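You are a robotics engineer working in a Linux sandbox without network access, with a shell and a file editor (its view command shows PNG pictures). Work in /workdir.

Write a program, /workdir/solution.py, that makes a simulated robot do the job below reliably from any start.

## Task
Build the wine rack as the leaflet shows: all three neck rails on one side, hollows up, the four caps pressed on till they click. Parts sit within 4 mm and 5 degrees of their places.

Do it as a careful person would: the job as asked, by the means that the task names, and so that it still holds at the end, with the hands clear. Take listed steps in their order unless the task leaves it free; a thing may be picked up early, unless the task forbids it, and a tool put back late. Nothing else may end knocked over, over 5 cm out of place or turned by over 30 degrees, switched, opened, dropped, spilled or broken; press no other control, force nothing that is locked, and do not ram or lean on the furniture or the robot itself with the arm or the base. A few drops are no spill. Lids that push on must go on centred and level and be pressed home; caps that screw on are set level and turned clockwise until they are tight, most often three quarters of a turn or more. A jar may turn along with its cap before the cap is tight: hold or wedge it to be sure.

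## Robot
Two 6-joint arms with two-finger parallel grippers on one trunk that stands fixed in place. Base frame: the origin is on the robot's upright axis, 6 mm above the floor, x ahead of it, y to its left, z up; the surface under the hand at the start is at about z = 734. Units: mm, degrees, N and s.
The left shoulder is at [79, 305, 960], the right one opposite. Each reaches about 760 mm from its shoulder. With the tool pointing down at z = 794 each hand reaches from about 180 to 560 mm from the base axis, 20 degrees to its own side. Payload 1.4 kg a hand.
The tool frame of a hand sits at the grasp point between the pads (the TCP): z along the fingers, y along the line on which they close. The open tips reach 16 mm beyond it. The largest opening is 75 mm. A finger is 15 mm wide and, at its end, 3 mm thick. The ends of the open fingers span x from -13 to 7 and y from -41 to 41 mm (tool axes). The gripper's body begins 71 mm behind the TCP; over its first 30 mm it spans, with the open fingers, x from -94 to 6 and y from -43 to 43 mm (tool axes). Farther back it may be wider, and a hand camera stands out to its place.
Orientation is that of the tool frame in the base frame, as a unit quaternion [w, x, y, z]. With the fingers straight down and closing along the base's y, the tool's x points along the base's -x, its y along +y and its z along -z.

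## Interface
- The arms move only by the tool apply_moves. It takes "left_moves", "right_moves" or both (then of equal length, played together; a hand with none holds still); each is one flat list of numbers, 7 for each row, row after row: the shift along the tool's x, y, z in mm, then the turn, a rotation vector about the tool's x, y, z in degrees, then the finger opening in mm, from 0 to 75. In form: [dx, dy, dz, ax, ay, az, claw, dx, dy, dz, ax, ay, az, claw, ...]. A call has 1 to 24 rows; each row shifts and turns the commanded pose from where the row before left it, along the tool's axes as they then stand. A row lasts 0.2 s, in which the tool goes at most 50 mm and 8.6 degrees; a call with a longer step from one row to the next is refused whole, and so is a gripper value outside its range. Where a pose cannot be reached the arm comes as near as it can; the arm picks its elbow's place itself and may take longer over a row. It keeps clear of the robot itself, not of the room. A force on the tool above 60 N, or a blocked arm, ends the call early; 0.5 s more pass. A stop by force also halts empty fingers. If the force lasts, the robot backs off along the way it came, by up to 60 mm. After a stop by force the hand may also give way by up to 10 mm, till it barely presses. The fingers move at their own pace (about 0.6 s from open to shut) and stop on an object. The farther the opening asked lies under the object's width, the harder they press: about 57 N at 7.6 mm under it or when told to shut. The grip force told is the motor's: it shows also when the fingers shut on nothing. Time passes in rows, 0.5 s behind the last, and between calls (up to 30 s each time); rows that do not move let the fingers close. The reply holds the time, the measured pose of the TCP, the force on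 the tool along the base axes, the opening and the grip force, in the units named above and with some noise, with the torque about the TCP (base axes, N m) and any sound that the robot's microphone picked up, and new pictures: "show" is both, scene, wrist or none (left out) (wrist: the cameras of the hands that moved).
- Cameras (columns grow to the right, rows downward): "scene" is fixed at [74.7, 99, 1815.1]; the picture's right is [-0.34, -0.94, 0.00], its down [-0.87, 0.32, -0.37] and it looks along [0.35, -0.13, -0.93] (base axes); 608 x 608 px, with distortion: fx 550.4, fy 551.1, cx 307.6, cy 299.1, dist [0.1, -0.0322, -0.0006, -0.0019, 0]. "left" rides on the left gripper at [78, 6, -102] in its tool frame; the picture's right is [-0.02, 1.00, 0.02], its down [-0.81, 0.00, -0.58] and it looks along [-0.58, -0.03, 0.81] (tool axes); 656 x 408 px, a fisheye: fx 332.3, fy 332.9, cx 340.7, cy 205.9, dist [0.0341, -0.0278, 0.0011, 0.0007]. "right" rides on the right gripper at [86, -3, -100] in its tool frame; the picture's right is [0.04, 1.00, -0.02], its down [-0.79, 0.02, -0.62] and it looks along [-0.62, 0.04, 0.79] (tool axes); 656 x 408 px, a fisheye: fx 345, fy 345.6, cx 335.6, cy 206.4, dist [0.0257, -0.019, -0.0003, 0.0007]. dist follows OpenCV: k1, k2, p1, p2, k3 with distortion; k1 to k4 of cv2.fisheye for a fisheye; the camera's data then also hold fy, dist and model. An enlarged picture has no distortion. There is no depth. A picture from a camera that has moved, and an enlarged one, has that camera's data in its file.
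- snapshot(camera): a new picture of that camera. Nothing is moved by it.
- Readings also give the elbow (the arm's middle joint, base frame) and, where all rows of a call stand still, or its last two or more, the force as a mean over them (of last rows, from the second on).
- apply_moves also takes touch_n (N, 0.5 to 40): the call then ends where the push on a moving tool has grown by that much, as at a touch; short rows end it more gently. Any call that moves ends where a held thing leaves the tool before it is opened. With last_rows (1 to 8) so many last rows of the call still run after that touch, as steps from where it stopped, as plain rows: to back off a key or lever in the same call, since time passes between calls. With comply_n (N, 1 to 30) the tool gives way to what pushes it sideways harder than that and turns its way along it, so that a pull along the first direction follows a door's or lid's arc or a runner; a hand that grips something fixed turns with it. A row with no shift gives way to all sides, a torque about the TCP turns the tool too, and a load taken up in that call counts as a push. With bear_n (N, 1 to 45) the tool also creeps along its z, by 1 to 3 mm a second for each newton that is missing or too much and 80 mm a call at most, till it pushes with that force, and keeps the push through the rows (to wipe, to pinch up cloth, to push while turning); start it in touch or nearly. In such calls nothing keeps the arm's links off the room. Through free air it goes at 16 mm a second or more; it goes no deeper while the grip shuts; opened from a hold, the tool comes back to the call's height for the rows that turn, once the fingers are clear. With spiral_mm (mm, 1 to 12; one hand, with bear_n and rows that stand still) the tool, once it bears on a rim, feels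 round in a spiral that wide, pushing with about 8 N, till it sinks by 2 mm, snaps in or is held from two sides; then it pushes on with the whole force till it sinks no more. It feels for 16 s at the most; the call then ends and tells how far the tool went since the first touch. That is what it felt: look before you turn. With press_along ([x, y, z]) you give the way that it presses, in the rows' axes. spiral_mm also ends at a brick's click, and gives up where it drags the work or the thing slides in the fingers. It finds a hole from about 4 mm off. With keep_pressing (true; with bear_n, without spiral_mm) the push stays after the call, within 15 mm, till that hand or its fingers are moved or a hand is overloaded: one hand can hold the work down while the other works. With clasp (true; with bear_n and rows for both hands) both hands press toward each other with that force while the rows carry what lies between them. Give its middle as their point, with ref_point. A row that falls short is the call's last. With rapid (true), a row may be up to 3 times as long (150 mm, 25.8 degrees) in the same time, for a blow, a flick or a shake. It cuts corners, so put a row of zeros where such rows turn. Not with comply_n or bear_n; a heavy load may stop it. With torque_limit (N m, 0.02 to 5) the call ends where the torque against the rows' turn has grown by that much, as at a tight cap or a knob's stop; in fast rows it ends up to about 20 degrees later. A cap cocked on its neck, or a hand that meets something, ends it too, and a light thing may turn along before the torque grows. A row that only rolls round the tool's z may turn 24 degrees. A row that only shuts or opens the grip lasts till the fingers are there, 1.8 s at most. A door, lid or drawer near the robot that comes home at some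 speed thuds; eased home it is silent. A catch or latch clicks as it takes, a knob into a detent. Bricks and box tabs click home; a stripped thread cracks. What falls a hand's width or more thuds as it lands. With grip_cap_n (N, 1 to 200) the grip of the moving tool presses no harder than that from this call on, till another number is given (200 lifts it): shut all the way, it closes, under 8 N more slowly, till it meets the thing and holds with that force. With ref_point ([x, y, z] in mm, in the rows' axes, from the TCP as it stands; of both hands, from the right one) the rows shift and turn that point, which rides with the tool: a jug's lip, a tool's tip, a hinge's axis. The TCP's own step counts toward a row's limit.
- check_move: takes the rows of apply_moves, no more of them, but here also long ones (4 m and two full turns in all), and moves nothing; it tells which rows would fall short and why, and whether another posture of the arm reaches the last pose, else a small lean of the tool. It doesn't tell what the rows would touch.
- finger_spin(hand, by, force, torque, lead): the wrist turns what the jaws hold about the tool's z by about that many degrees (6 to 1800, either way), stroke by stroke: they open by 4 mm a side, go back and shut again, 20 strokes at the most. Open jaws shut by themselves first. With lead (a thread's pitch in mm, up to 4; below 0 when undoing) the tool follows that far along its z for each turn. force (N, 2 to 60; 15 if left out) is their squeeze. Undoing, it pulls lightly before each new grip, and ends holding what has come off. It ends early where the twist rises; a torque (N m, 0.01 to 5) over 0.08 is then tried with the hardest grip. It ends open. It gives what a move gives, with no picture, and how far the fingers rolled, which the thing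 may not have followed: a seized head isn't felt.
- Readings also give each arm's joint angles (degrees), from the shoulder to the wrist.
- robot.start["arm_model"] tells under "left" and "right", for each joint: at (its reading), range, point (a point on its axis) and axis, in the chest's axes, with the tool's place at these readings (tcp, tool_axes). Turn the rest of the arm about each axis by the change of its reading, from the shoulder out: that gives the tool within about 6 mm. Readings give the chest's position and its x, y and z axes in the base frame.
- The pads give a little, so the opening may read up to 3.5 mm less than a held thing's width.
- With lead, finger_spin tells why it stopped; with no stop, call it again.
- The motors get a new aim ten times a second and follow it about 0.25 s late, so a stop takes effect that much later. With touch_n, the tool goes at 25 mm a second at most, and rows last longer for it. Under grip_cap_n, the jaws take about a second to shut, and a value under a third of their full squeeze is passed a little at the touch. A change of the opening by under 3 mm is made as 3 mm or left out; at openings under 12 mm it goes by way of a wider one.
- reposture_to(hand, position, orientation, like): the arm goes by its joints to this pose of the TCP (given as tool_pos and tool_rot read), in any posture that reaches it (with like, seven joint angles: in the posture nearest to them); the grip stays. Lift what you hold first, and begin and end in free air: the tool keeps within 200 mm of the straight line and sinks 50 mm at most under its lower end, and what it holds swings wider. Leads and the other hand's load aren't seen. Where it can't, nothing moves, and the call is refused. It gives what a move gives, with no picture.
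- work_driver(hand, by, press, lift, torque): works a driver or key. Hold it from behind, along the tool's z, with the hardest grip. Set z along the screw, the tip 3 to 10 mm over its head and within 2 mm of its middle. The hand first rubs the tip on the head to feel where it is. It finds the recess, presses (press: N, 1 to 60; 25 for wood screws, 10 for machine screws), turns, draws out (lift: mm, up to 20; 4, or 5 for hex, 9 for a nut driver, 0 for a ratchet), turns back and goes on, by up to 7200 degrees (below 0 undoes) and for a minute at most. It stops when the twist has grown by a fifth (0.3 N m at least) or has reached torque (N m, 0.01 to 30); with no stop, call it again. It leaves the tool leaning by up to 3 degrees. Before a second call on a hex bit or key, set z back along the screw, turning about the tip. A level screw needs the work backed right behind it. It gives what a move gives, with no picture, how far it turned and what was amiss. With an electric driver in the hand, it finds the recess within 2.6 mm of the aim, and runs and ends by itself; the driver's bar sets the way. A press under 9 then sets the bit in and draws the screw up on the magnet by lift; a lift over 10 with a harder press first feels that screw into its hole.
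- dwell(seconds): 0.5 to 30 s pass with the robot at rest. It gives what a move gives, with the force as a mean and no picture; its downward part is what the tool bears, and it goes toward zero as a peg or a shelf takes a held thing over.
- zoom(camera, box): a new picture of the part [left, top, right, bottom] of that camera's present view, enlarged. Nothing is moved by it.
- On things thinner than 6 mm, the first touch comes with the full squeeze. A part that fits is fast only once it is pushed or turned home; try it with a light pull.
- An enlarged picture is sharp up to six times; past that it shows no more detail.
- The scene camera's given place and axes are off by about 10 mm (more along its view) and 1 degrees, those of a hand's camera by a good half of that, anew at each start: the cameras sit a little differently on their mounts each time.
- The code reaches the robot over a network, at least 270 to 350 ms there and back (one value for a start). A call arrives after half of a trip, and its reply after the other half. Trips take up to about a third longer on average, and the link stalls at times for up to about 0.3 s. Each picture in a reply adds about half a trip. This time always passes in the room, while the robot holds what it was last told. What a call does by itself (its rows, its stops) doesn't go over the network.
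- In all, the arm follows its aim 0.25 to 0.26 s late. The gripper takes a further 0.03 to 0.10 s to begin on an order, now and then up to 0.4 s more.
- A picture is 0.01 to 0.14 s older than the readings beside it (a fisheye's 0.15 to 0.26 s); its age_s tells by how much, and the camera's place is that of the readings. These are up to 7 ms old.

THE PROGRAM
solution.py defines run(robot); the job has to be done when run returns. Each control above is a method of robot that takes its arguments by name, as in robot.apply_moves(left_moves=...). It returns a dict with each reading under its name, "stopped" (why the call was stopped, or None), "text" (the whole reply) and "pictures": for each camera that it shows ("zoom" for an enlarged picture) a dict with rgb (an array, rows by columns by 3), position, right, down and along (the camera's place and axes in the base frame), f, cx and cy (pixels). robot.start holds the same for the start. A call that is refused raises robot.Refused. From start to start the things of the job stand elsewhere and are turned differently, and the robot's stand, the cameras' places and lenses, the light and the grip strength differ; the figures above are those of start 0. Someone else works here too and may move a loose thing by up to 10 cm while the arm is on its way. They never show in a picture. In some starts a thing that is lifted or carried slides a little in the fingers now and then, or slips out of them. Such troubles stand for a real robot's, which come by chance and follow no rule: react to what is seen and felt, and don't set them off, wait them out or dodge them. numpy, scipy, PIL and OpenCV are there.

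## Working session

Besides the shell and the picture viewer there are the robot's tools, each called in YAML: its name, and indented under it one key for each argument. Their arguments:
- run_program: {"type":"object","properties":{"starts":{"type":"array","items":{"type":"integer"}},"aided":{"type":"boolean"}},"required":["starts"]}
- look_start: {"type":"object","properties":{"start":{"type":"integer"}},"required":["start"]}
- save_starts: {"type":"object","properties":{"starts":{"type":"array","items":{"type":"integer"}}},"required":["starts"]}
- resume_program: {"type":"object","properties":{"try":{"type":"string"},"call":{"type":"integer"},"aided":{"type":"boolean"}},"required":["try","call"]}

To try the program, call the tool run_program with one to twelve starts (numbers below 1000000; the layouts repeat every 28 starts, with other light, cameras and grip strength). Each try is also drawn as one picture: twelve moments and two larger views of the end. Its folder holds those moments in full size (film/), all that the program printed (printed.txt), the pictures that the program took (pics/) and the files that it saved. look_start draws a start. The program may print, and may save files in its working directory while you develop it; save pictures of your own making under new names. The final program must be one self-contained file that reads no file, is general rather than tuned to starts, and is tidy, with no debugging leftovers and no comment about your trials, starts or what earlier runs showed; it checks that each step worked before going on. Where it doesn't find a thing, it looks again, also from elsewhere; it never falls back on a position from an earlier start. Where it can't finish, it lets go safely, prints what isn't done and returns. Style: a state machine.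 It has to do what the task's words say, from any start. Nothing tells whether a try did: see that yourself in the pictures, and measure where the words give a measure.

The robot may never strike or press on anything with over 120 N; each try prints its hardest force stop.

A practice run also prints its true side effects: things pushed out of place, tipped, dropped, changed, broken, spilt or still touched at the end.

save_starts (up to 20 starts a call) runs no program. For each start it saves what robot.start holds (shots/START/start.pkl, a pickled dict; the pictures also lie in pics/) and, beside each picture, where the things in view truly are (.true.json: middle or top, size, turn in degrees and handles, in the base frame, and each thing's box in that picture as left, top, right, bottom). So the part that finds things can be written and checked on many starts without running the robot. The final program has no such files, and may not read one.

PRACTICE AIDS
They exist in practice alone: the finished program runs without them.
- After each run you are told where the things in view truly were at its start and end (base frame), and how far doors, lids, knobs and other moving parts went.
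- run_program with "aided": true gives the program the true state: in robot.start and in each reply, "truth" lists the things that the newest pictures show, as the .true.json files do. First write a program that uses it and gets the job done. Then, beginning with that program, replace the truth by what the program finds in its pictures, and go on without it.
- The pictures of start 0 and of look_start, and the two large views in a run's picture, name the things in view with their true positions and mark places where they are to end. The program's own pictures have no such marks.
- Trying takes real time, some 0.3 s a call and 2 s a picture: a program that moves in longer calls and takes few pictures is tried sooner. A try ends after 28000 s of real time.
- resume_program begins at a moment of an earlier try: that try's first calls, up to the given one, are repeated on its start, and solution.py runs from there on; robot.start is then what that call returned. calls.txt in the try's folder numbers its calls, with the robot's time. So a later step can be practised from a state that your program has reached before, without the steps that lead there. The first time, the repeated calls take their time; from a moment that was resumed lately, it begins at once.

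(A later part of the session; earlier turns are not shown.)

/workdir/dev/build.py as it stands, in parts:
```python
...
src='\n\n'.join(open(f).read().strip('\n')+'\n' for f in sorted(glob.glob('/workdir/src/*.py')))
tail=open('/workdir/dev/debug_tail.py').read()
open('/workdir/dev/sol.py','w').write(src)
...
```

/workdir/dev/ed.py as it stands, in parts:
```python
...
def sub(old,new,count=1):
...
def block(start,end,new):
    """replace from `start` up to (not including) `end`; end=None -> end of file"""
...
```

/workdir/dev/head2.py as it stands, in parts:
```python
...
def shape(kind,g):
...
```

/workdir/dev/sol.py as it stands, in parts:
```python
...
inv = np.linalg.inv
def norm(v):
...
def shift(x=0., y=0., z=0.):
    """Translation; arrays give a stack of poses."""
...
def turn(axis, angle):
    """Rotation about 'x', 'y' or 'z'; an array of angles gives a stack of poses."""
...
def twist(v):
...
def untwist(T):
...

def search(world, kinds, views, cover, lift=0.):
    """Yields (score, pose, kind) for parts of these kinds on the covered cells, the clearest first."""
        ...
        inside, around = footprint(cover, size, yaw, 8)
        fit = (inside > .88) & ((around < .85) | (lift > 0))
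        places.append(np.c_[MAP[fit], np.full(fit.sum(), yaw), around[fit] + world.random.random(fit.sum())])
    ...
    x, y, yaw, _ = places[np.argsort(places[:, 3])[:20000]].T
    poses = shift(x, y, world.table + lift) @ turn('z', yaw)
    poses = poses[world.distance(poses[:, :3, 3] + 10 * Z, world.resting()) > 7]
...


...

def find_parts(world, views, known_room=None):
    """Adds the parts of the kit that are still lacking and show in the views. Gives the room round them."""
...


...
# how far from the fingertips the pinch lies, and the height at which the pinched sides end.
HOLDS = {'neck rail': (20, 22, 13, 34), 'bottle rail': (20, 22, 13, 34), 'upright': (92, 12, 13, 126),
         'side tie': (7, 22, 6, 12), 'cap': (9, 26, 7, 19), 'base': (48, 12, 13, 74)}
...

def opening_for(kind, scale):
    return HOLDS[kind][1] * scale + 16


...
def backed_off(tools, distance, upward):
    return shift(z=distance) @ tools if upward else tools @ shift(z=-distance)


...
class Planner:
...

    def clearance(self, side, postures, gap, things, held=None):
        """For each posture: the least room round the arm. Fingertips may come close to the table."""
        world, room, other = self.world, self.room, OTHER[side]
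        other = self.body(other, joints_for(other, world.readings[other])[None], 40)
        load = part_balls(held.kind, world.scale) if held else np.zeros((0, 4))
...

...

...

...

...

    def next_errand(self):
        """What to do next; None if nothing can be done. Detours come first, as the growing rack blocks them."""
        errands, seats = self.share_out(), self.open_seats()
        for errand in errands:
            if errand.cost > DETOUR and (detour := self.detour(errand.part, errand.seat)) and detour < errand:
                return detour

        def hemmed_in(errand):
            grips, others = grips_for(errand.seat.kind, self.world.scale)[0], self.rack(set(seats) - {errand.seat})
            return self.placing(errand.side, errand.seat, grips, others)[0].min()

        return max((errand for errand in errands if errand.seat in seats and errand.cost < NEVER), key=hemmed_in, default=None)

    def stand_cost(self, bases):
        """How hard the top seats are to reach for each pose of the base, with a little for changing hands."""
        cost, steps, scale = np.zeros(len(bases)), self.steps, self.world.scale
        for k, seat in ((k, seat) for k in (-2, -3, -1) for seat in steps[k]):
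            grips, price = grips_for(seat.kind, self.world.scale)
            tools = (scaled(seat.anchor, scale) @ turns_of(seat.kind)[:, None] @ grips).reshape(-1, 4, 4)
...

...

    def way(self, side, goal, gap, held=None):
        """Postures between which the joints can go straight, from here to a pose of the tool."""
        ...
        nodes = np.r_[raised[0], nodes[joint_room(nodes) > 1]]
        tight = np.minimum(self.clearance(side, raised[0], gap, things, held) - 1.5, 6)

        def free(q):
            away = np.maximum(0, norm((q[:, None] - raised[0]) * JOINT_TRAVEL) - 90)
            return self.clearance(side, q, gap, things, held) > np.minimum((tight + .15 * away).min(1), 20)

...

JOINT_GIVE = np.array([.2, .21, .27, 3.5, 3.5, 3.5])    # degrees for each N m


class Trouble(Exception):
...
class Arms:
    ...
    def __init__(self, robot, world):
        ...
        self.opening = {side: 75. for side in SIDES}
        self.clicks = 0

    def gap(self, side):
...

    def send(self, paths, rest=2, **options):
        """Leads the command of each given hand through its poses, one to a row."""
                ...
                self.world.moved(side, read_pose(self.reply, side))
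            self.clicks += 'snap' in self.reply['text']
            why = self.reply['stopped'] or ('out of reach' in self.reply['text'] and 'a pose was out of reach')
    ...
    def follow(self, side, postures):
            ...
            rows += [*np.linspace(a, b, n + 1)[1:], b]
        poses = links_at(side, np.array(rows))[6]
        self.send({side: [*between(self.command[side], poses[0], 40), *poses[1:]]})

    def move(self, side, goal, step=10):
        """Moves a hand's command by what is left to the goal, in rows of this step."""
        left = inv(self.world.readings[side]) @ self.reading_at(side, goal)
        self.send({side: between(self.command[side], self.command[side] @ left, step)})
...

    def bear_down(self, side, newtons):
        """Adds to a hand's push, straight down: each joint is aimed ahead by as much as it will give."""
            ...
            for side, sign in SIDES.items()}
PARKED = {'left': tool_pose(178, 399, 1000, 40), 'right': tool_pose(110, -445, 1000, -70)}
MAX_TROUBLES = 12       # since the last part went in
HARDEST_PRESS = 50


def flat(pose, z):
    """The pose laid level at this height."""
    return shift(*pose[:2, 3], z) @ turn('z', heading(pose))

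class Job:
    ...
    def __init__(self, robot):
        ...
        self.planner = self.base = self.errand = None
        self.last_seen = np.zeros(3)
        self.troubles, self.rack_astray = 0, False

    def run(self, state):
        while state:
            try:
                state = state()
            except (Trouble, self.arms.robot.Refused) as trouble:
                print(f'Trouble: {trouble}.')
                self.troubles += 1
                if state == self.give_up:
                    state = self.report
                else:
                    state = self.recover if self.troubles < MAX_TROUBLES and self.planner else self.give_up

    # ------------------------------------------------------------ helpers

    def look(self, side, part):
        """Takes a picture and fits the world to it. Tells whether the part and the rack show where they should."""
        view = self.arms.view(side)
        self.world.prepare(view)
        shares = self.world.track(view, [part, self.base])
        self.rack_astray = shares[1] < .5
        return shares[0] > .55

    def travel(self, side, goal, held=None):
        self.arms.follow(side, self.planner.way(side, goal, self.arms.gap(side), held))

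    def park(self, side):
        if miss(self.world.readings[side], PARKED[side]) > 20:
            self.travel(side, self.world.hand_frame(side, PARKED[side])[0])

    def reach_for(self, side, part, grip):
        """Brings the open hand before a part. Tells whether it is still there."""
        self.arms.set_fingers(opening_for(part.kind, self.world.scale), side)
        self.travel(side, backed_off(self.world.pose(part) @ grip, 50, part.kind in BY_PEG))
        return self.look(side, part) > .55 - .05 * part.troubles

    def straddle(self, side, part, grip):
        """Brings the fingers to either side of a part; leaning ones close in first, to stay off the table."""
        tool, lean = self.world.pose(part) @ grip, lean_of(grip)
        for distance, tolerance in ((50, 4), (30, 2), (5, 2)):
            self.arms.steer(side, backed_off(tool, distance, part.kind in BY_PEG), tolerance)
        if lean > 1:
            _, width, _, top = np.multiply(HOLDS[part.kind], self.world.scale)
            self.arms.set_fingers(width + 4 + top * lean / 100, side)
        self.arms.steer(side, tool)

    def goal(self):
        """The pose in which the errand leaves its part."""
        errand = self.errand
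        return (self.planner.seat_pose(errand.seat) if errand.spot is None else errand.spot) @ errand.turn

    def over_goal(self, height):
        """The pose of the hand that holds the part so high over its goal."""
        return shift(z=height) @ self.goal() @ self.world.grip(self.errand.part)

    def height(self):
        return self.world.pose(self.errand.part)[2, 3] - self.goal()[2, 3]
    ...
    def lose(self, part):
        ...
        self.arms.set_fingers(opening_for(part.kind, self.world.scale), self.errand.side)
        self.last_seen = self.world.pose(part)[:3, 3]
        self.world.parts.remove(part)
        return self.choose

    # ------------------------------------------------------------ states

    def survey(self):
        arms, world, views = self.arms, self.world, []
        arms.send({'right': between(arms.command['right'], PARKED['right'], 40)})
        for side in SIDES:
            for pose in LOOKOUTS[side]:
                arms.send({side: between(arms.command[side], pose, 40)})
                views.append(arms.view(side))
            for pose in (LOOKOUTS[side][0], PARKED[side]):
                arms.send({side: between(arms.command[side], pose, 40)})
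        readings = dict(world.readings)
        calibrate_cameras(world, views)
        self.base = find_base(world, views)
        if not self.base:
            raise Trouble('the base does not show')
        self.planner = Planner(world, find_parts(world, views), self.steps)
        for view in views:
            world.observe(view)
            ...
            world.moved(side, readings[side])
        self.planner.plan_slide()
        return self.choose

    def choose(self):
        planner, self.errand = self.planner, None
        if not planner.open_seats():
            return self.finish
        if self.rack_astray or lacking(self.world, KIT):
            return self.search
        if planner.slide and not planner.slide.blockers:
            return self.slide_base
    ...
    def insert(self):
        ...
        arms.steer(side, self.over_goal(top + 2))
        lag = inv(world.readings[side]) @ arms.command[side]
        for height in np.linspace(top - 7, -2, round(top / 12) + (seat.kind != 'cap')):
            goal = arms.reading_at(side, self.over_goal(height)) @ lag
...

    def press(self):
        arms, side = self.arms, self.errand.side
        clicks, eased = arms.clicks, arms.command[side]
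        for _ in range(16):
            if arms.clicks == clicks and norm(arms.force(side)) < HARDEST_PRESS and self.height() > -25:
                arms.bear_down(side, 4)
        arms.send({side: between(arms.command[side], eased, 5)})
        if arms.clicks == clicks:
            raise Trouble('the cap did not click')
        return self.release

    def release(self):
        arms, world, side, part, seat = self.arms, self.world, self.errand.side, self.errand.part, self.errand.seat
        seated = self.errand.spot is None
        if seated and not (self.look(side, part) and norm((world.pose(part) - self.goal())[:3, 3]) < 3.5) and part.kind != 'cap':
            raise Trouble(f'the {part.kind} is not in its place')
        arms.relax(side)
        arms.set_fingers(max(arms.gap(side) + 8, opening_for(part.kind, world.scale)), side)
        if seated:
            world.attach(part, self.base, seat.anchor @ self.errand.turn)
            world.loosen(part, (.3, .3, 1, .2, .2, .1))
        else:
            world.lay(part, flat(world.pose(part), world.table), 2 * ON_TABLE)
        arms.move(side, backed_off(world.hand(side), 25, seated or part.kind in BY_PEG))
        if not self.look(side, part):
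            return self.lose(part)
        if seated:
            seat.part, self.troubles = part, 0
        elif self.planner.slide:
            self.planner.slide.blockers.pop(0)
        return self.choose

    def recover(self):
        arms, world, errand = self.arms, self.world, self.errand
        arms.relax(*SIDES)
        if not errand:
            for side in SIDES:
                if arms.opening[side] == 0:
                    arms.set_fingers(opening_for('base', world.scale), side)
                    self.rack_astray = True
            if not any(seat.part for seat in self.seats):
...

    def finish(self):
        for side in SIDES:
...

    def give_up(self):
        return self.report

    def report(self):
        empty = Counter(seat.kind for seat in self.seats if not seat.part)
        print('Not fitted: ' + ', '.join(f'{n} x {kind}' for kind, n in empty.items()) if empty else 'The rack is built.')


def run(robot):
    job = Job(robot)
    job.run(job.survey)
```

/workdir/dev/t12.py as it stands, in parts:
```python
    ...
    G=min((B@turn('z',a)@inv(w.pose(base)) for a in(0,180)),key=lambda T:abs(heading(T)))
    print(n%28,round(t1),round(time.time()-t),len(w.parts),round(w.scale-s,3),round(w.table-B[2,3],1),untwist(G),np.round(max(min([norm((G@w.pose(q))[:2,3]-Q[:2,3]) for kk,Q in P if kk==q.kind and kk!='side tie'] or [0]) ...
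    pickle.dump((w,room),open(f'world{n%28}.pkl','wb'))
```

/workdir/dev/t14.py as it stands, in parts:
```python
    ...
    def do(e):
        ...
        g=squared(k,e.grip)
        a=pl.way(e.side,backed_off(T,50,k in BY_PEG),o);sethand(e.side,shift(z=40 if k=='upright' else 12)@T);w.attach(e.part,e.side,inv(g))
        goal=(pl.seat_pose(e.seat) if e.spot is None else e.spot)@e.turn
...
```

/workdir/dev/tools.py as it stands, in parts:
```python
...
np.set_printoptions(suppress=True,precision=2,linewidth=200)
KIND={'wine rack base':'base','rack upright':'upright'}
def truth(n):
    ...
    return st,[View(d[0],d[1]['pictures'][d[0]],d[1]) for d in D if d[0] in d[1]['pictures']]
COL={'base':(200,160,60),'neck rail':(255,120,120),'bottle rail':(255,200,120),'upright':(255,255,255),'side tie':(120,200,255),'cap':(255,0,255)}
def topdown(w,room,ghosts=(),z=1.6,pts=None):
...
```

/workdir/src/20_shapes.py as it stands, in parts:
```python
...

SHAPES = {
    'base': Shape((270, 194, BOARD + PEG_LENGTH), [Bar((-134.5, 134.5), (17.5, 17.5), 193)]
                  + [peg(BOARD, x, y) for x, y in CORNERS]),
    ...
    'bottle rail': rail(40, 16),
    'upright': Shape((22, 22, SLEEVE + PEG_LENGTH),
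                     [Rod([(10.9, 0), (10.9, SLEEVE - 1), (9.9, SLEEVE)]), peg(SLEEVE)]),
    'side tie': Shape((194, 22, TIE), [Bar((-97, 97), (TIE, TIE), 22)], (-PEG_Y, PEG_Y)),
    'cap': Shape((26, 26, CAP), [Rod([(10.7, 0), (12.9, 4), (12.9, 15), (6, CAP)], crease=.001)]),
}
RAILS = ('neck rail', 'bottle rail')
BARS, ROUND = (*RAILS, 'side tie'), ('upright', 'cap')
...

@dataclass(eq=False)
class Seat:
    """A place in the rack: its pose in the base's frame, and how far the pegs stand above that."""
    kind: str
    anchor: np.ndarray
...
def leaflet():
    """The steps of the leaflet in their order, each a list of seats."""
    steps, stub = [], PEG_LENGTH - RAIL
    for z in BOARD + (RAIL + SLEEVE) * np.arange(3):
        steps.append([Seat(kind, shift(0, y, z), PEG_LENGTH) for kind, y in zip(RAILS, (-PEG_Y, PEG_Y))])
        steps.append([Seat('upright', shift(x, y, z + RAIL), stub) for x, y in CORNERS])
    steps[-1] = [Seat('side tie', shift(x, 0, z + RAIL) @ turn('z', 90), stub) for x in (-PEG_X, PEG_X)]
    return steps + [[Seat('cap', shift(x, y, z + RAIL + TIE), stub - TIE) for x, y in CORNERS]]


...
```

```bash
cd /workdir && cp -r src /tmp/src_before_A && cat > /tmp/e1.py <<'EOF'
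import sys; sys.path.insert(0,'/workdir/dev')
from ed import *
# ---- A: two kinds of uprights
sub("""    'upright': Shape((22, 22, SLEEVE + PEG_LENGTH),
                     [Rod([(10.9, 0), (10.9, SLEEVE - 1), (9.9, SLEEVE)]), peg(SLEEVE)]),
""","""    **dict.fromkeys(UPRIGHTS, Shape((22, 22, SLEEVE + PEG_LENGTH),
                                    [Rod([(10.9, 0), (10.9, SLEEVE - 1), (9.9, SLEEVE)]), peg(SLEEVE)])),
""")
block("RAILS = ('neck rail', 'bottle rail')","\n\n@dataclass(eq=False)\nclass Seat","")
sub("SHAPES = {\n","""RAILS, UPRIGHTS = ('neck rail', 'bottle rail'), ('lower upright', 'upper upright')
BARS, ROUND = (*RAILS, 'side tie'), (*UPRIGHTS, 'cap')
KIT = {'base': 1, **dict.fromkeys(RAILS, 3), **dict.fromkeys(UPRIGHTS, 4), 'side tie': 2, 'cap': 4}
SHAPES = {
""")
block("    steps, stub = [], PEG_LENGTH - RAIL","    return steps + [[Seat('cap'","""    steps, stub = [], PEG_LENGTH - RAIL
    for tier, z in enumerate(BOARD + (RAIL + SLEEVE) * np.arange(3)):
        if tier:
            steps.append([Seat(UPRIGHTS[tier - 1], shift(x, y, z - SLEEVE), stub) for x, y in CORNERS])
        steps.append([Seat(kind, shift(0, y, z), PEG_LENGTH) for kind, y in zip(RAILS, (-PEG_Y, PEG_Y))])
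    steps.append([Seat('side tie', shift(x, 0, z + RAIL) @ turn('z', 90), stub) for x in (-PEG_X, PEG_X)])
""")
block("HOLDS = {'neck rail'","\n\ndef opening_for","""HOLDS = {**dict.fromkeys(RAILS, (20, 22, 13, 34)), **dict.fromkeys(UPRIGHTS, (92, 12, 13, 126)),
         'side tie': (7, 22, 6, 12), 'cap': (9, 26, 7, 19), 'base': (48, 12, 13, 74)}
BY_PEG = {**dict.fromkeys(UPRIGHTS, 145), 'base': 55}   # kinds held by a peg, and the headroom that they need
PARKED = {'left': tool_pose(178, 399, 1000, 40), 'right': tool_pose(110, -445, 1000, -70)}
""")
sub("""PARKED = {'left': tool_pose(178, 399, 1000, 40), 'right': tool_pose(110, -445, 1000, -70)}
MAX_TROUBLES""","MAX_TROUBLES")
# finder
sub("def search(world, kinds, views, cover, lift=0.):","def search(world, kinds, views, cover, floor):")
sub("((around < .85) | (lift > 0))","((around < .85) | (floor > 0))")
sub("""    poses = shift(x, y, world.table + lift) @ turn('z', yaw)""","""    poses = shift(x, y, world.table + on_map(floor, np.c_[x, y])) @ turn('z', yaw)""")
block("def find_parts(",None,'''def places_of(world, kinds):
    return np.array([world.pose(part)[:2, 3] for part in world.parts if part.kind in kinds])


def find_parts(world, views, known_room=None):
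    """Adds the parts of the kit that are still lacking and show in the views. Gives the room round them."""
    for kinds in (RAILS, UPRIGHTS, ('side tie',), ('cap',), ()):
        if not lacking(world, kinds) and (kinds or known_room):
            continue
        cover = cover_map(world, views, 4)
        room = known_room or Room(cover, places_of(world, UPRIGHTS))
        if not kinds:
            return room
        floor = np.zeros(cover.shape)
        cover[(room.rim < -10) | (room.tall < 5) & (kinds[0] in ('side tie', 'cap'))] = 0
        if kinds == UPRIGHTS:
            cover *= cover_map(world, views, SLEEVE)
            floor[(room.holder < 0) | (known_room is None)] = HOLDER_HEIGHT
        fits = itertools.islice(search(world, kinds, views, cover, floor), lacking(world, kinds) + 3)
        for score, pose, kind in sorted(fits, key=lambda fit: -fit[0]):
            if kind in UPRIGHTS:
                kind = max(UPRIGHTS, key=lambda twin: lacking(world, (twin,)))
            if score > .42 and lacking(world, (kind,)):
                world.add(kind, pose, 1.5 * ON_TABLE + np.array([0, 0, 1, .4, .4, 0]) * (kind in UPRIGHTS))


def sort_uprights(world):
    """The uprights look alike, but come in two rows: the lower ones in front, and behind those that take the caps."""
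    places = places_of(world, UPRIGHTS)
    places -= np.median(places, 0)
    across = min(turn('z', np.arange(-89, 90))[:, :2, 0], key=lambda way: np.ptp(np.sort(places @ way).reshape(2, 4), 1).min())
    uprights = [part for part in world.parts if part.kind in UPRIGHTS]
    for rank, i in enumerate(np.argsort(places @ across)):
        uprights[i].kind = UPRIGHTS[rank // 4]
''')
# ---- B, C: planning
sub("""    return shift(z=distance) @ tools if upward else tools @ shift(z=-distance)""",
'''    """Tool poses this far up, or back along the fingers; leaning fingers go back more steeply."""
    return shift(z=distance) @ tools if upward else tools @ shift(0, distance * tools[..., 2, 1] / 2, -distance)''')
sub('''    def clearance(self, side, postures, gap, things, held=None):
        """For each posture: the least room round the arm. Fingertips may come close to the table."""
        world, room, other = self.world, self.room, OTHER[side]
        other = self.body(other, joints_for(other, world.readings[other])[None], 40)''',
'''    def clearance(self, side, postures, gap, things, held=None, readings=PARKED):
        """For each posture: the least room round the arm. Fingertips may come close to the table."""
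        world, room, other = self.world, self.room, OTHER[side]
        other = self.body(other, joints_for(other, readings[other])[None], 40)''')
sub("""        tight = np.minimum(self.clearance(side, raised[0], gap, things, held) - 1.5, 6)
""","""        tight = np.minimum(self.clearance(side, raised[0], gap, things, held, world.readings) - 1.5, 6)
        if tight[1] < -6:
            raise Trouble('there is no room for the arm')
""")
sub("""            return self.clearance(side, q, gap, things, held) > np.minimum((tight + .15 * away).min(1), 20)""",
"""            needed = np.minimum((tight + .15 * away).min(1), 20)
            return self.clearance(side, q, gap, things, held, world.readings) > needed""")
block('    def next_errand(self):','    def stand_cost(','''    def next_errand(self):
        """What to do next; None if nothing can be done. Detours come early, as the growing rack blocks them."""
        errands, seats = self.share_out(), self.open_seats()
        ready = [errand for errand in errands if errand.seat in seats and errand.cost <= DETOUR]
        for errand in errands:
            if errand.cost > DETOUR and not (ready and errand.seat in seats):
                detour = self.detour(errand.part, errand.seat)
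                if detour and detour < errand:
                    return detour

        def hemmed_in(errand):
            grips, others = grips_for(errand.seat.kind, self.world.scale)[0], self.rack(set(seats) - {errand.seat})
            return self.placing(errand.side, errand.seat, grips, others)[0].min()

        possible = ready or [errand for errand in errands if errand.seat in seats and errand.cost < NEVER]
        return max(possible, key=hemmed_in, default=None)

''')
sub('''    def way(self, side, goal, gap, held=None):''','''    def lookout(self, target):
        """A hand, and a roomy pose for it from which its camera sees this point."""
        world, options = self.world, []
        yaw, tilt, aside, distance = world.random.uniform((-180, -15, -80, 130), (180, 60, 80, 330), (600, 4)).T
        poses = tool_pose(*target, yaw, tilt) @ shift(0, aside, -distance)
        for side in SIDES:
            q = world.joints(side, poses)
            fit = np.flatnonzero(joint_room(q) > 8)
            for i, room in zip(fit, self.clearance(side, q[fit], 75, world.resting())):
                if room > 25:
                    options.append((distance[i] + abs(tilt[i]) - 2 * min(room, 60) + world.random.uniform(0, 100), side, i))
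        for _, side, i in sorted(options):
            if not world.hidden((poses[i] @ world.mount(side))[:3, 3], target[None])[0]:
                return side, poses[i]
        raise Trouble('there is no place to look from')

    def way(self, side, goal, gap, held=None):''')
# ---- arms
sub("""JOINT_GIVE = np.array([.2, .21, .27, 3.5, 3.5, 3.5])    # degrees for each N m
""","""JOINT_GIVE = np.array([.2, .21, .27, 3.5, 3.5, 3.5])    # degrees for each N m
FREE_LAG, BLOCKED_LAG = 7, 13       # how far a hand trails its command: in free air at most, held up at least
""")
sub("        self.clicks = 0\n","        self.clicked = False\n")
sub("""            self.clicks += 'snap' in self.reply['text']""","""            self.clicked |= 'snap' in self.reply['text']""")
sub("""    def send(self, paths""","""    def lag(self, side):
        return miss(self.command[side], self.world.readings[side])

    def check_free(self, side):
        if self.lag(side) > BLOCKED_LAG:
            raise Trouble(f'something holds up the {side} hand')

    def send(self, paths""")
sub("""        poses = links_at(side, np.array(rows))[6]
        self.send({side: [*between(self.command[side], poses[0], 40), *poses[1:]]})
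""","""        poses = links_at(side, np.array(rows))[6]
        if self.lag(side) > FREE_LAG:       # a stop has left the command elsewhere
            self.command[side] = self.world.readings[side]
        self.send({side: [*between(self.command[side], poses[0], 40), *poses[1:]]})
        self.check_free(side)
""")
block("    def move(self, side, goal, step=10):","    def bear_down(",'''    def move(self, side, goal, step=10, share=1.):
        """Moves a hand's command by a share of what is left to the goal, in rows of this step."""
        left = untwist(inv(self.world.readings[side]) @ self.reading_at(side, goal))
        self.send({side: between(self.command[side], self.command[side] @ twist(share * left), step)})

    def steer(self, side, goal, tolerance=1.2):
        """Moves through free air again and again, as the joints' friction leaves each move a little off."""
        for share in (1, 1, .7, .7, .7):
            if miss(self.world.hand(side), goal) > tolerance:
                self.move(side, goal, share=share)
                self.check_free(side)

''')
EOF
python /tmp/e1.py && grep -n "'upright'" src/*
```

```text
(no output)
```

```bash
cd /workdir && cat > /tmp/e2.py <<'EOF'
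import sys; sys.path.insert(0,'/workdir/dev')
from ed import *
block("MAX_TROUBLES = 12","\n\ndef flat(","""MAX_TROUBLES = 12       # since the last part went in
HARDEST_PRESS, LONGEST_LAG = 48, 95
""")
block("    def run(self, state):","    def travel(",'''    def run(self, state):
        while state:
            try:
                state = state()
            except (Trouble, self.arms.robot.Refused) as trouble:
                print(f'Trouble: {trouble}.')
                self.troubles += 1
                if state == self.give_up:
                    state = self.report
                else:
                    state = self.recover if self.planner and self.troubles < MAX_TROUBLES + 4 else self.give_up

    # ------------------------------------------------------------ helpers

    def view(self, side):
        view = self.arms.view(side)
        self.world.prepare(view)
        return view

    def look(self, side, part):
        """Takes a picture and fits the world to it. Tells whether the part shows where it should."""
        shares = self.world.track(self.view(side), [part, self.base])
        self.rack_astray = shares[1] < .5
        return shares[0] > .55

    def overlook(self, target):
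        """Takes an empty hand to where it sees this point. Tells which hand."""
        side, pose = self.planner.lookout(target)
        self.park(OTHER[side])
        self.travel(side, pose)
        self.arms.set_fingers(75, side)
        return side

    def confirm(self, side, part):
        """Tells whether a part shows where it should, from here or else from another place."""
        top = carry(self.world.pose(part), (0, 0, SHAPES[part.kind].size[2] * self.world.scale + 2))
        return self.look(side, part) or self.look(self.overlook(top), part)

''')
sub("""        return self.look(side, part) > .55 - .05 * part.troubles
""","""        return self.look(side, part)
""")
block("    def straddle(","    def goal(self):",'''    def straddle(self, side, part, grip):
        """Brings the fingers to either side of a part; leaning ones look again, and close in to stay off the table."""
        def before(distance):
            return backed_off(self.world.pose(part) @ grip, distance, part.kind in BY_PEG)

        arms, lean = self.arms, lean_of(grip)
        arms.steer(side, before(50), 4)
        arms.steer(side, before(36), 2)
        if lean > 1:
            if not self.look(side, part):
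                raise Trouble(f'the {part.kind} does not show between the fingers')
            arms.steer(side, before(30), 1.5)
            arms.steer(side, before(17), 2)
        arms.steer(side, before(5), 2)
        if lean > 1:
            _, width, _, top = np.multiply(HOLDS[part.kind], self.world.scale)
            arms.set_fingers(width + 4 + top * lean / 100, side)
        arms.steer(side, before(0))

''')
sub("""        self.planner.plan_slide()
        return self.choose

    def choose(self):
        planner, self.errand = self.planner, None
        if not planner.open_seats():
            return self.finish
        if self.rack_astray or lacking(self.world, KIT):
            return self.search
""","""        return self.choose

    def plan(self):
        if all(norm(self.world.pose(part)[:3, 3] - self.world.pose(part)[:3, 3]) < 1 for part in ()):
            pass
        self.planner.plan_slide()
        self.planned = True
        return self.choose

    def choose(self):
        planner, self.errand = self.planner, None
        if not planner.open_seats() or self.troubles >= MAX_TROUBLES:
            return self.finish
        if self.rack_astray:
            return self.find_rack
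        if lacking(self.world, KIT):
            return self.search
        if not self.planned:
            return self.plan
""")
block("    def plan(self):","    def choose(self):",'''    def plan(self):
        if not self.sorted:
            sort_uprights(self.world)
        if not any(seat.part for seat in self.seats):
            self.planner.plan_slide()
        self.sorted = self.planned = True
        return self.choose

''')
sub("""        self.last_seen = np.zeros(3)
        self.troubles, self.rack_astray = 0, False
""","""        self.last_seen, self.troubles = None, 0
        self.sorted = self.planned = self.rack_astray = False
""")
sub("""        self.last_seen = self.world.pose(part)[:3, 3]
        self.world.parts.remove(part)
""","""        self.last_seen, self.planned = self.world.pose(part)[:2, 3], not self.planner.slide
        self.world.parts.remove(part)
""")
sub("""        lag = inv(world.readings[side]) @ arms.command[side]
""","""        lag, arms.clicked = inv(world.readings[side]) @ arms.command[side], False
""")
block("    def press(self):","    def finish(self):",'''    def press(self):
        arms, side = self.arms, self.errand.side
        eased = shift(z=-np.clip(self.height(), 0, 3)) @ arms.command[side]
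        for _ in range(16):
            if arms.clicked or arms.force(side)[2] > HARDEST_PRESS or arms.lag(side) > LONGEST_LAG or self.height() < -25:
                break
            arms.bear_down(side, 4)
        arms.send({side: between(arms.command[side], eased, 5)})
        if not arms.clicked:
            raise Trouble('the cap did not click')
        return self.release

    def release(self):
        arms, world, side, part, seat = self.arms, self.world, self.errand.side, self.errand.part, self.errand.seat
        seated = self.errand.spot is None
        if seated and not arms.clicked:
            if not self.look(side, part) or norm((world.pose(part) - self.goal())[:3, 3]) > 3.5:
                raise Trouble(f'the {part.kind} is not in its place')
        arms.relax(side)
        arms.set_fingers(max(arms.gap(side) + 8, opening_for(part.kind, world.scale)), side)
        arms.clicked = False
        if seated:
            world.attach(part, self.base, seat.anchor @ self.errand.turn)
            world.loosen(part, (.3, .3, 1, .2, .2, .1))
            seat.part = part
        else:
            world.lay(part, flat(world.pose(part), world.table), 2 * ON_TABLE)
            if self.planner.slide and part in self.planner.slide.blockers:
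                self.planner.slide.blockers.remove(part)
        return self.withdraw

    def withdraw(self):
        side, part, seated = self.errand.side, self.errand.part, self.errand.spot is None
        self.arms.move(side, backed_off(self.world.hand(side), 25, seated or part.kind in BY_PEG))
        if not self.confirm(side, part):
            self.errand.seat.part = None
            return self.lose(part)
        if seated:
            self.troubles = 0
        return self.choose

    def recover(self):
        """Stops all pushing. A part that is still held is tried again, and now and then put down to be taken anew."""
        arms, world, errand = self.arms, self.world, self.errand
        arms.relax(*SIDES)
        if not errand:
            for side in SIDES:
                if arms.opening[side] == 0:
                    arms.set_fingers(opening_for('base', world.scale), side)
                    self.rack_astray = True
            self.planned = False
            return self.choose
        side, part = errand.side, errand.part
        part.troubles += 1
        if arms.opening[side] > 0 and part.holder != side:
            return self.choose
        if part.holder != side or not self.holding():
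            return self.lose(part)
        if arms.clicked:
            return self.release
        if errand.spot is None and norm((world.pose(part) - self.goal())[:2, 3]) < 15:
            for _ in range(3):
                rise = self.planner.seat_lift(errand.seat) - self.height()
                if rise > 4:
                    arms.move(side, shift(z=rise) @ world.hand(side), 4)
        self.look(side, part)
        if part.troubles % 3 == 0 or self.troubles >= MAX_TROUBLES or self.rack_astray:
            self.errand = self.planner.detour(part, errand.seat) or errand
        return self.carry

    def find_rack(self):
        """Looks at the rack from new places till it has shown twice where it is thought to be."""
        world, base, sightings = self.world, self.base, 0
        for _ in range(6):
            before = world.pose(base)
            view = self.view(self.overlook(carry(before, (0, 0, BOARD + RAIL))))
            sightings = (sightings + 1) * (world.track(view, [base])[0] > .6)
            if sightings == 2:
                self.rack_astray = self.planned = False
                return self.choose
            if not sightings:
                empty = copy.copy(world)
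                empty.parts = [part for part in world.parts[1:] if part.holder == 'table']
                pose = guess_base(empty, view)[1]
                world.lay(base, pose @ turn('z', 180 * (pose[:3, 0] @ before[:3, 0] < 0)), 8 * ON_TABLE)
                if world.observe(view)[base][1] < .5:
                    world.lay(base, flat(before, world.table), 8 * ON_TABLE)
        raise Trouble('the rack is not to be seen')

    def search(self):
        """Looks for lacking parts wherever bare table hasn't shown yet, at first near where one was last seen."""
        world, room, views = self.world, self.planner.room, []
        points = np.dstack([MAP, np.full(MAP.shape[:2], world.table + 10)])
        likely = (room.rim > 0) & (room.tall > 0) & (MAP[..., 0] > 150) & (world.distance(points, world.resting()) > 10)
        for radius in np.geomspace(20, 300, 10):
            cover = cover_map(world, views, 4) if views else np.nan
            weight = likely * np.where(room.holder > 0, np.nan_to_num(cover, nan=.1), .02)
            if self.last_seen is not None:
                weight *= np.exp(-norm(MAP - self.last_seen) / radius)
            target = world.random.choice(points.reshape(-1, 3), p=weight.ravel() / weight.sum())
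            try:
                views.append(self.view(self.overlook(target)))
            except Trouble:
                self.arms.relax(*SIDES)
                continue
            world.observe(views[-1])
            if len(views) > 1:
                find_parts(world, views, room)
            if not lacking(world, KIT):
                return self.choose
        self.troubles += MAX_TROUBLES // 2
        raise Trouble('a part is not to be seen')

''')
sub("""    def give_up(self):
        return self.report
""",'''    def give_up(self):
        """Lowers whatever is still held till it rests on something, and lets go of it."""
        arms, world = self.arms, self.world
        arms.relax(*SIDES)
        for side in SIDES:
            if arms.opening[side] == 0:
                while arms.lag(side) < FREE_LAG and world.hand(side)[2, 3] > world.table + 18:
                    arms.move(side, shift(z=-6) @ world.hand(side))
                arms.set_fingers(arms.gap(side) + 16, side)
                arms.move(side, shift(z=60) @ world.hand(side))
        return self.report
''')
EOF
python /tmp/e2.py && cd dev && python - <<'EOF'
import re
s=open('tools.py').read()
s=s.replace("KIND={'wine rack base':'base','rack upright':'upright'}","KIND={'wine rack base':'base','rack upright':'lower upright'}").replace("'upright':(255,255,255)","'lower upright':(255,255,255),'upper upright':(255,255,0)")
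open('tools.py','w').write(s)
s=open('t12.py').read()
s=s.replace("if kk==q.kind and","if kk[-7:]==q.kind[-7:] and").replace("    pickle.dump((w,room)","    sort_uprights(w)\n    pickle.dump((w,room)")
open('t12.py','w').write(s)
s=open('t14.py').read()
s=s.replace("k=='upright'","k in UPRIGHTS")
open('t14.py','w').write(s)
EOF
python build.py && cat > t32.py <<'EOF'
from tools import *
for n in range(28):
    T=json.load(open(f'/workdir/shots/{n}/pics/000_scene.true.json'))['things']
    U=[t for t in T if 'upright' in t['name']]
    w=World({h:PARKED[h] for h in SIDES})
    for t in U: w.add('lower upright',shift(*t['centre'][:2],735),0)
    if len(U)==8:
        sort_uprights(w);P=places_of(w,UPRIGHTS);d=P[4:].mean(0)-P[:4].mean(0);print(n,''.join(p.kind[0] for p in w.parts),round(np.degrees(np.arctan2(d[1],d[0]))),norm(d).round(),end=' | ')
    else: print(n,len(U),end=' | ')
EOF
python t32.py; (python t12.py 0 > /tmp/a0.txt 2>&1 & python t12.py 1 > /tmp/a1.txt 2>&1; wait); cat /tmp/a0.txt /tmp/a1.txt
```

```text
0 lllluuuu -35 60.0 | 1 lllluuuu 13 60.0 | 2 lllluuuu -12 53.0 | 3 lllluuuu 16 59.0 | 4 lllluuuu -26 74.0 | 5 lllluuuu -15 65.0 | 6 lllluuuu 15 51.0 | 7 lllluuuu -31 48.0 | 8 lllluuuu -5 53.0 | 9 lllluuuu -8 56.0 | 10 lllluuuu 12 53.0 | 11 lllluuuu -17 49.0 | 12 lllluuuu -5 48.0 | 13 lllluuuu -3 56.0 | 14 lllluuuu 26 67.0 | 15 lllluuuu -15 63.0 | 16 lllluuuu -6 64.0 | 17 lllluuuu -41 64.0 | 18 lllluuuu 8 57.0 | 19 lllluuuu 10 53.0 | 20 lllluuuu -8 43.0 | 21 lllluuuu -2 59.0 | 22 lllluuuu -8 55.0 | 23 lllluuuu -1 66.0 | 24 lllluuuu -7 71.0 | 25 lllluuuu -11 60.0 | 26 lllluuuu 41 64.0 | 27 lllluuuu 23 70.0 | 0 16 39 21 -0.0 7.5 [ 3.89  4.59 -7.48  0.    0.   -0.52] 2.7
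2 16 39 21 0.002 3.1 [ 1.93 -1.85 -3.1   0.    0.   -0.18] 3.0
4 16 39 21 -0.004 5.2 [15.28 -1.72 -5.25  0.    0.   -0.96] 2.5
6 16 40 21 0.002 3.3 [-5.2   3.11 -3.26  0.    0.   -0.82] 2.3
8 16 39 21 -0.001 6.1 [-6.81 -0.08 -6.1   0.    0.    0.48] 1.9
12 13 35 21 0.005 -1.2 [-1.17  3.28  1.23  0.    0.   -1.15] 3.0
17 13 33 21 -0.003 4.5 [ 2.34 -1.12 -4.51  0.    0.    1.29] 1.5
23 14 35 21 -0.0 4.2 [-13.78   0.06  -4.17   0.     0.     2.02] 1.7
1 15 38 21 0.003 -0.4 [-0.67 -3.23  0.43  0.    0.    1.42] 2.2
3 15 40 21 0.005 -0.2 [-1.89 -4.87  0.21  0.    0.    2.4 ] 3.1
5 16 39 21 -0.0 3.0 [-2.4   0.08 -2.97  0.    0.    0.78] 1.2
7 16 38 21 0.0 0.9 [ 2.43  6.5  -0.87  0.    0.   -1.73] 3.0
9 16 38 21 -0.002 6.4 [-7.35  4.13 -6.41  0.    0.   -0.89] 1.9
14 13 34 21 0.001 -0.6 [ 2.31  3.4   0.62  0.    0.   -1.3 ] 3.9
19 13 34 21 0.001 2.2 [ 1.81 -0.32 -2.22  0.    0.    0.21] 1.3
26 13 33 21 0.003 2.0 [ 2.68  0.63 -1.98  0.    0.   -0.67] 1.8
```

```bash
cd /workdir/dev && (python t14.py 12 4 23 > /tmp/a0.txt 2>&1 & python t14.py 7 19 2 > /tmp/a1.txt 2>&1; wait); cat /tmp/a0.txt /tmp/a1.txt; cat > /tmp/l.py <<'EOF'
import sys; sys.path.insert(0,'/workdir/dev')
from tools import *
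w,room=pickle.load(open('world7.pkl','rb'));pl=Planner(w,room,leaflet())
for p in w.parts[::3]:
    t=time.time();tg=w.pose(p)[:3,3]+(0,0,SHAPES[p.kind].size[2]*w.scale+2);s,T=pl.lookout(tg);print(p.kind,tg.round(),s,T[:3,3].round(),round(time.time()-t,2))
EOF
python /tmp/l.py
```

```text
12 72 5s move [431.  69.] 173 -> [363.  75.] 124 | ~cR7:(45, 4, -8) ~cL2:(40, 0, -7) bL3:0 ~nL8:(5, 8, 4) nL3:0 lR2:35 lR2:25 lR1:15 lR1:15 nL2:5 bL2:5 uR3:45 uR2:35 uR1:20 uR1:20 nL2:20 bL2:15 sR4:35 sR2:25 cL2:20 cR2:25 cR2:40 cR2:20
4 119 5s move [403. 186.] 177 -> [377. 177.] 16 | ~sR5:(0, 0, -2) ~cL2:(30, 0, -6) ~cL4:(45, 0, -6) nL3:0 ~bL10:(44, -8, -5) bL3:0 lR1:10 lR2:30 lL1:25 lL2:40 nL1:5 bL2:10 uR3:55 uR1:20 uR2:40 uL2:40 nL3:20 bL1:15 sL4:40 sL1:20 cL3:25 cL3:35 cL2:25 cR2:30
23 77 13s move [547.  58.] 90 -> [371.  61.] 108 ~nL4:(0, 0, 4) ~cR1:(10, 0, -3) | ~sR6:(0, 0, -2) ~cL2:(20, 0, -2) nL2:0 bL2:0 lR2:45 lR1:25 lR3:40 lR1:30 nL5:15 bL2:10 uR3:55 uR1:25 uR2:40 uR2:40 nL9:35 bL3:25 sL3:40 sR4:30 cR3:40 cL2:30 cR2:25 cR2:40
7 84 13s move [516.  -7.] 83 -> [437.  -8.] 106 ~bL2:(5, 0, 4) ~cR1:(10, 0, -3) | ~nR37:(41, -32, -101) ~bL22:(10, 16, 5) ~bL31:(11, -40, -5) nL6:20 bL3:10 lR1:15 lR1:25 lR2:40 lR1:15 nL7:25* bL2:10 uR2:25 uR2:35 uR3:50 uR1:15 nL8:40* bL4:25* sR5:35* sR2:25 cR2:30 cL12:-30 cR2:40 cR2:20
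19 104 3s | ~nL26:(-5, -16, -93) ~sR1:(5, 0, -3) ~cL1:(20, 0, -5) ~cL6:(40, 0, -7) nL3:0 bL2:0 lR2:35 lR1:15 lL1:20 lL1:15 nL2:20 bL1:5 uL1:20 uR3:45 uL2:30 uR1:25 nL8:-25* bL5:25* sL2:25 sL3:10 cR3:35 cL2:25 cL2:35 cL2:20
2 73 5s move [445.  78.] 176 -> [360.  77.] 167 | ~cR5:(0, -4, -1) ~cL10:(50, 0, -8) nL3:0 ~bL18:(25, -8, -99) bL3:0 lR1:10 lL2:35 lR1:25 lR1:15 nL1:10 bL1:5 uR2:35 uL3:50 uR1:15 uR1:25 nL3:25 bL2:20 sR7:40* sR2:25 cL4:40 cR3:35 cR2:40 cR2:20
base [516.  -7. 820.] left [463.  74. 945.] 0.04
neck rail [597. 275. 777.] left [509. 217. 917.] 0.03
bottle rail [719. 129. 777.] right [646.  11. 877.] 0.02
lower upright [ 463. -216.  881.] right [ 417. -189. 1015.] 0.02
upper upright [ 459. -344.  881.] right [ 417. -381. 1014.] 0.02
side tie [ 323. -297.  755.] right [ 374. -213.  875.] 0.04
cap [362. -35. 765.] left [342. -21. 900.] 0.05
```

```bash
cd /workdir && python dev/build.py dbg
```

```text
(no output)
```

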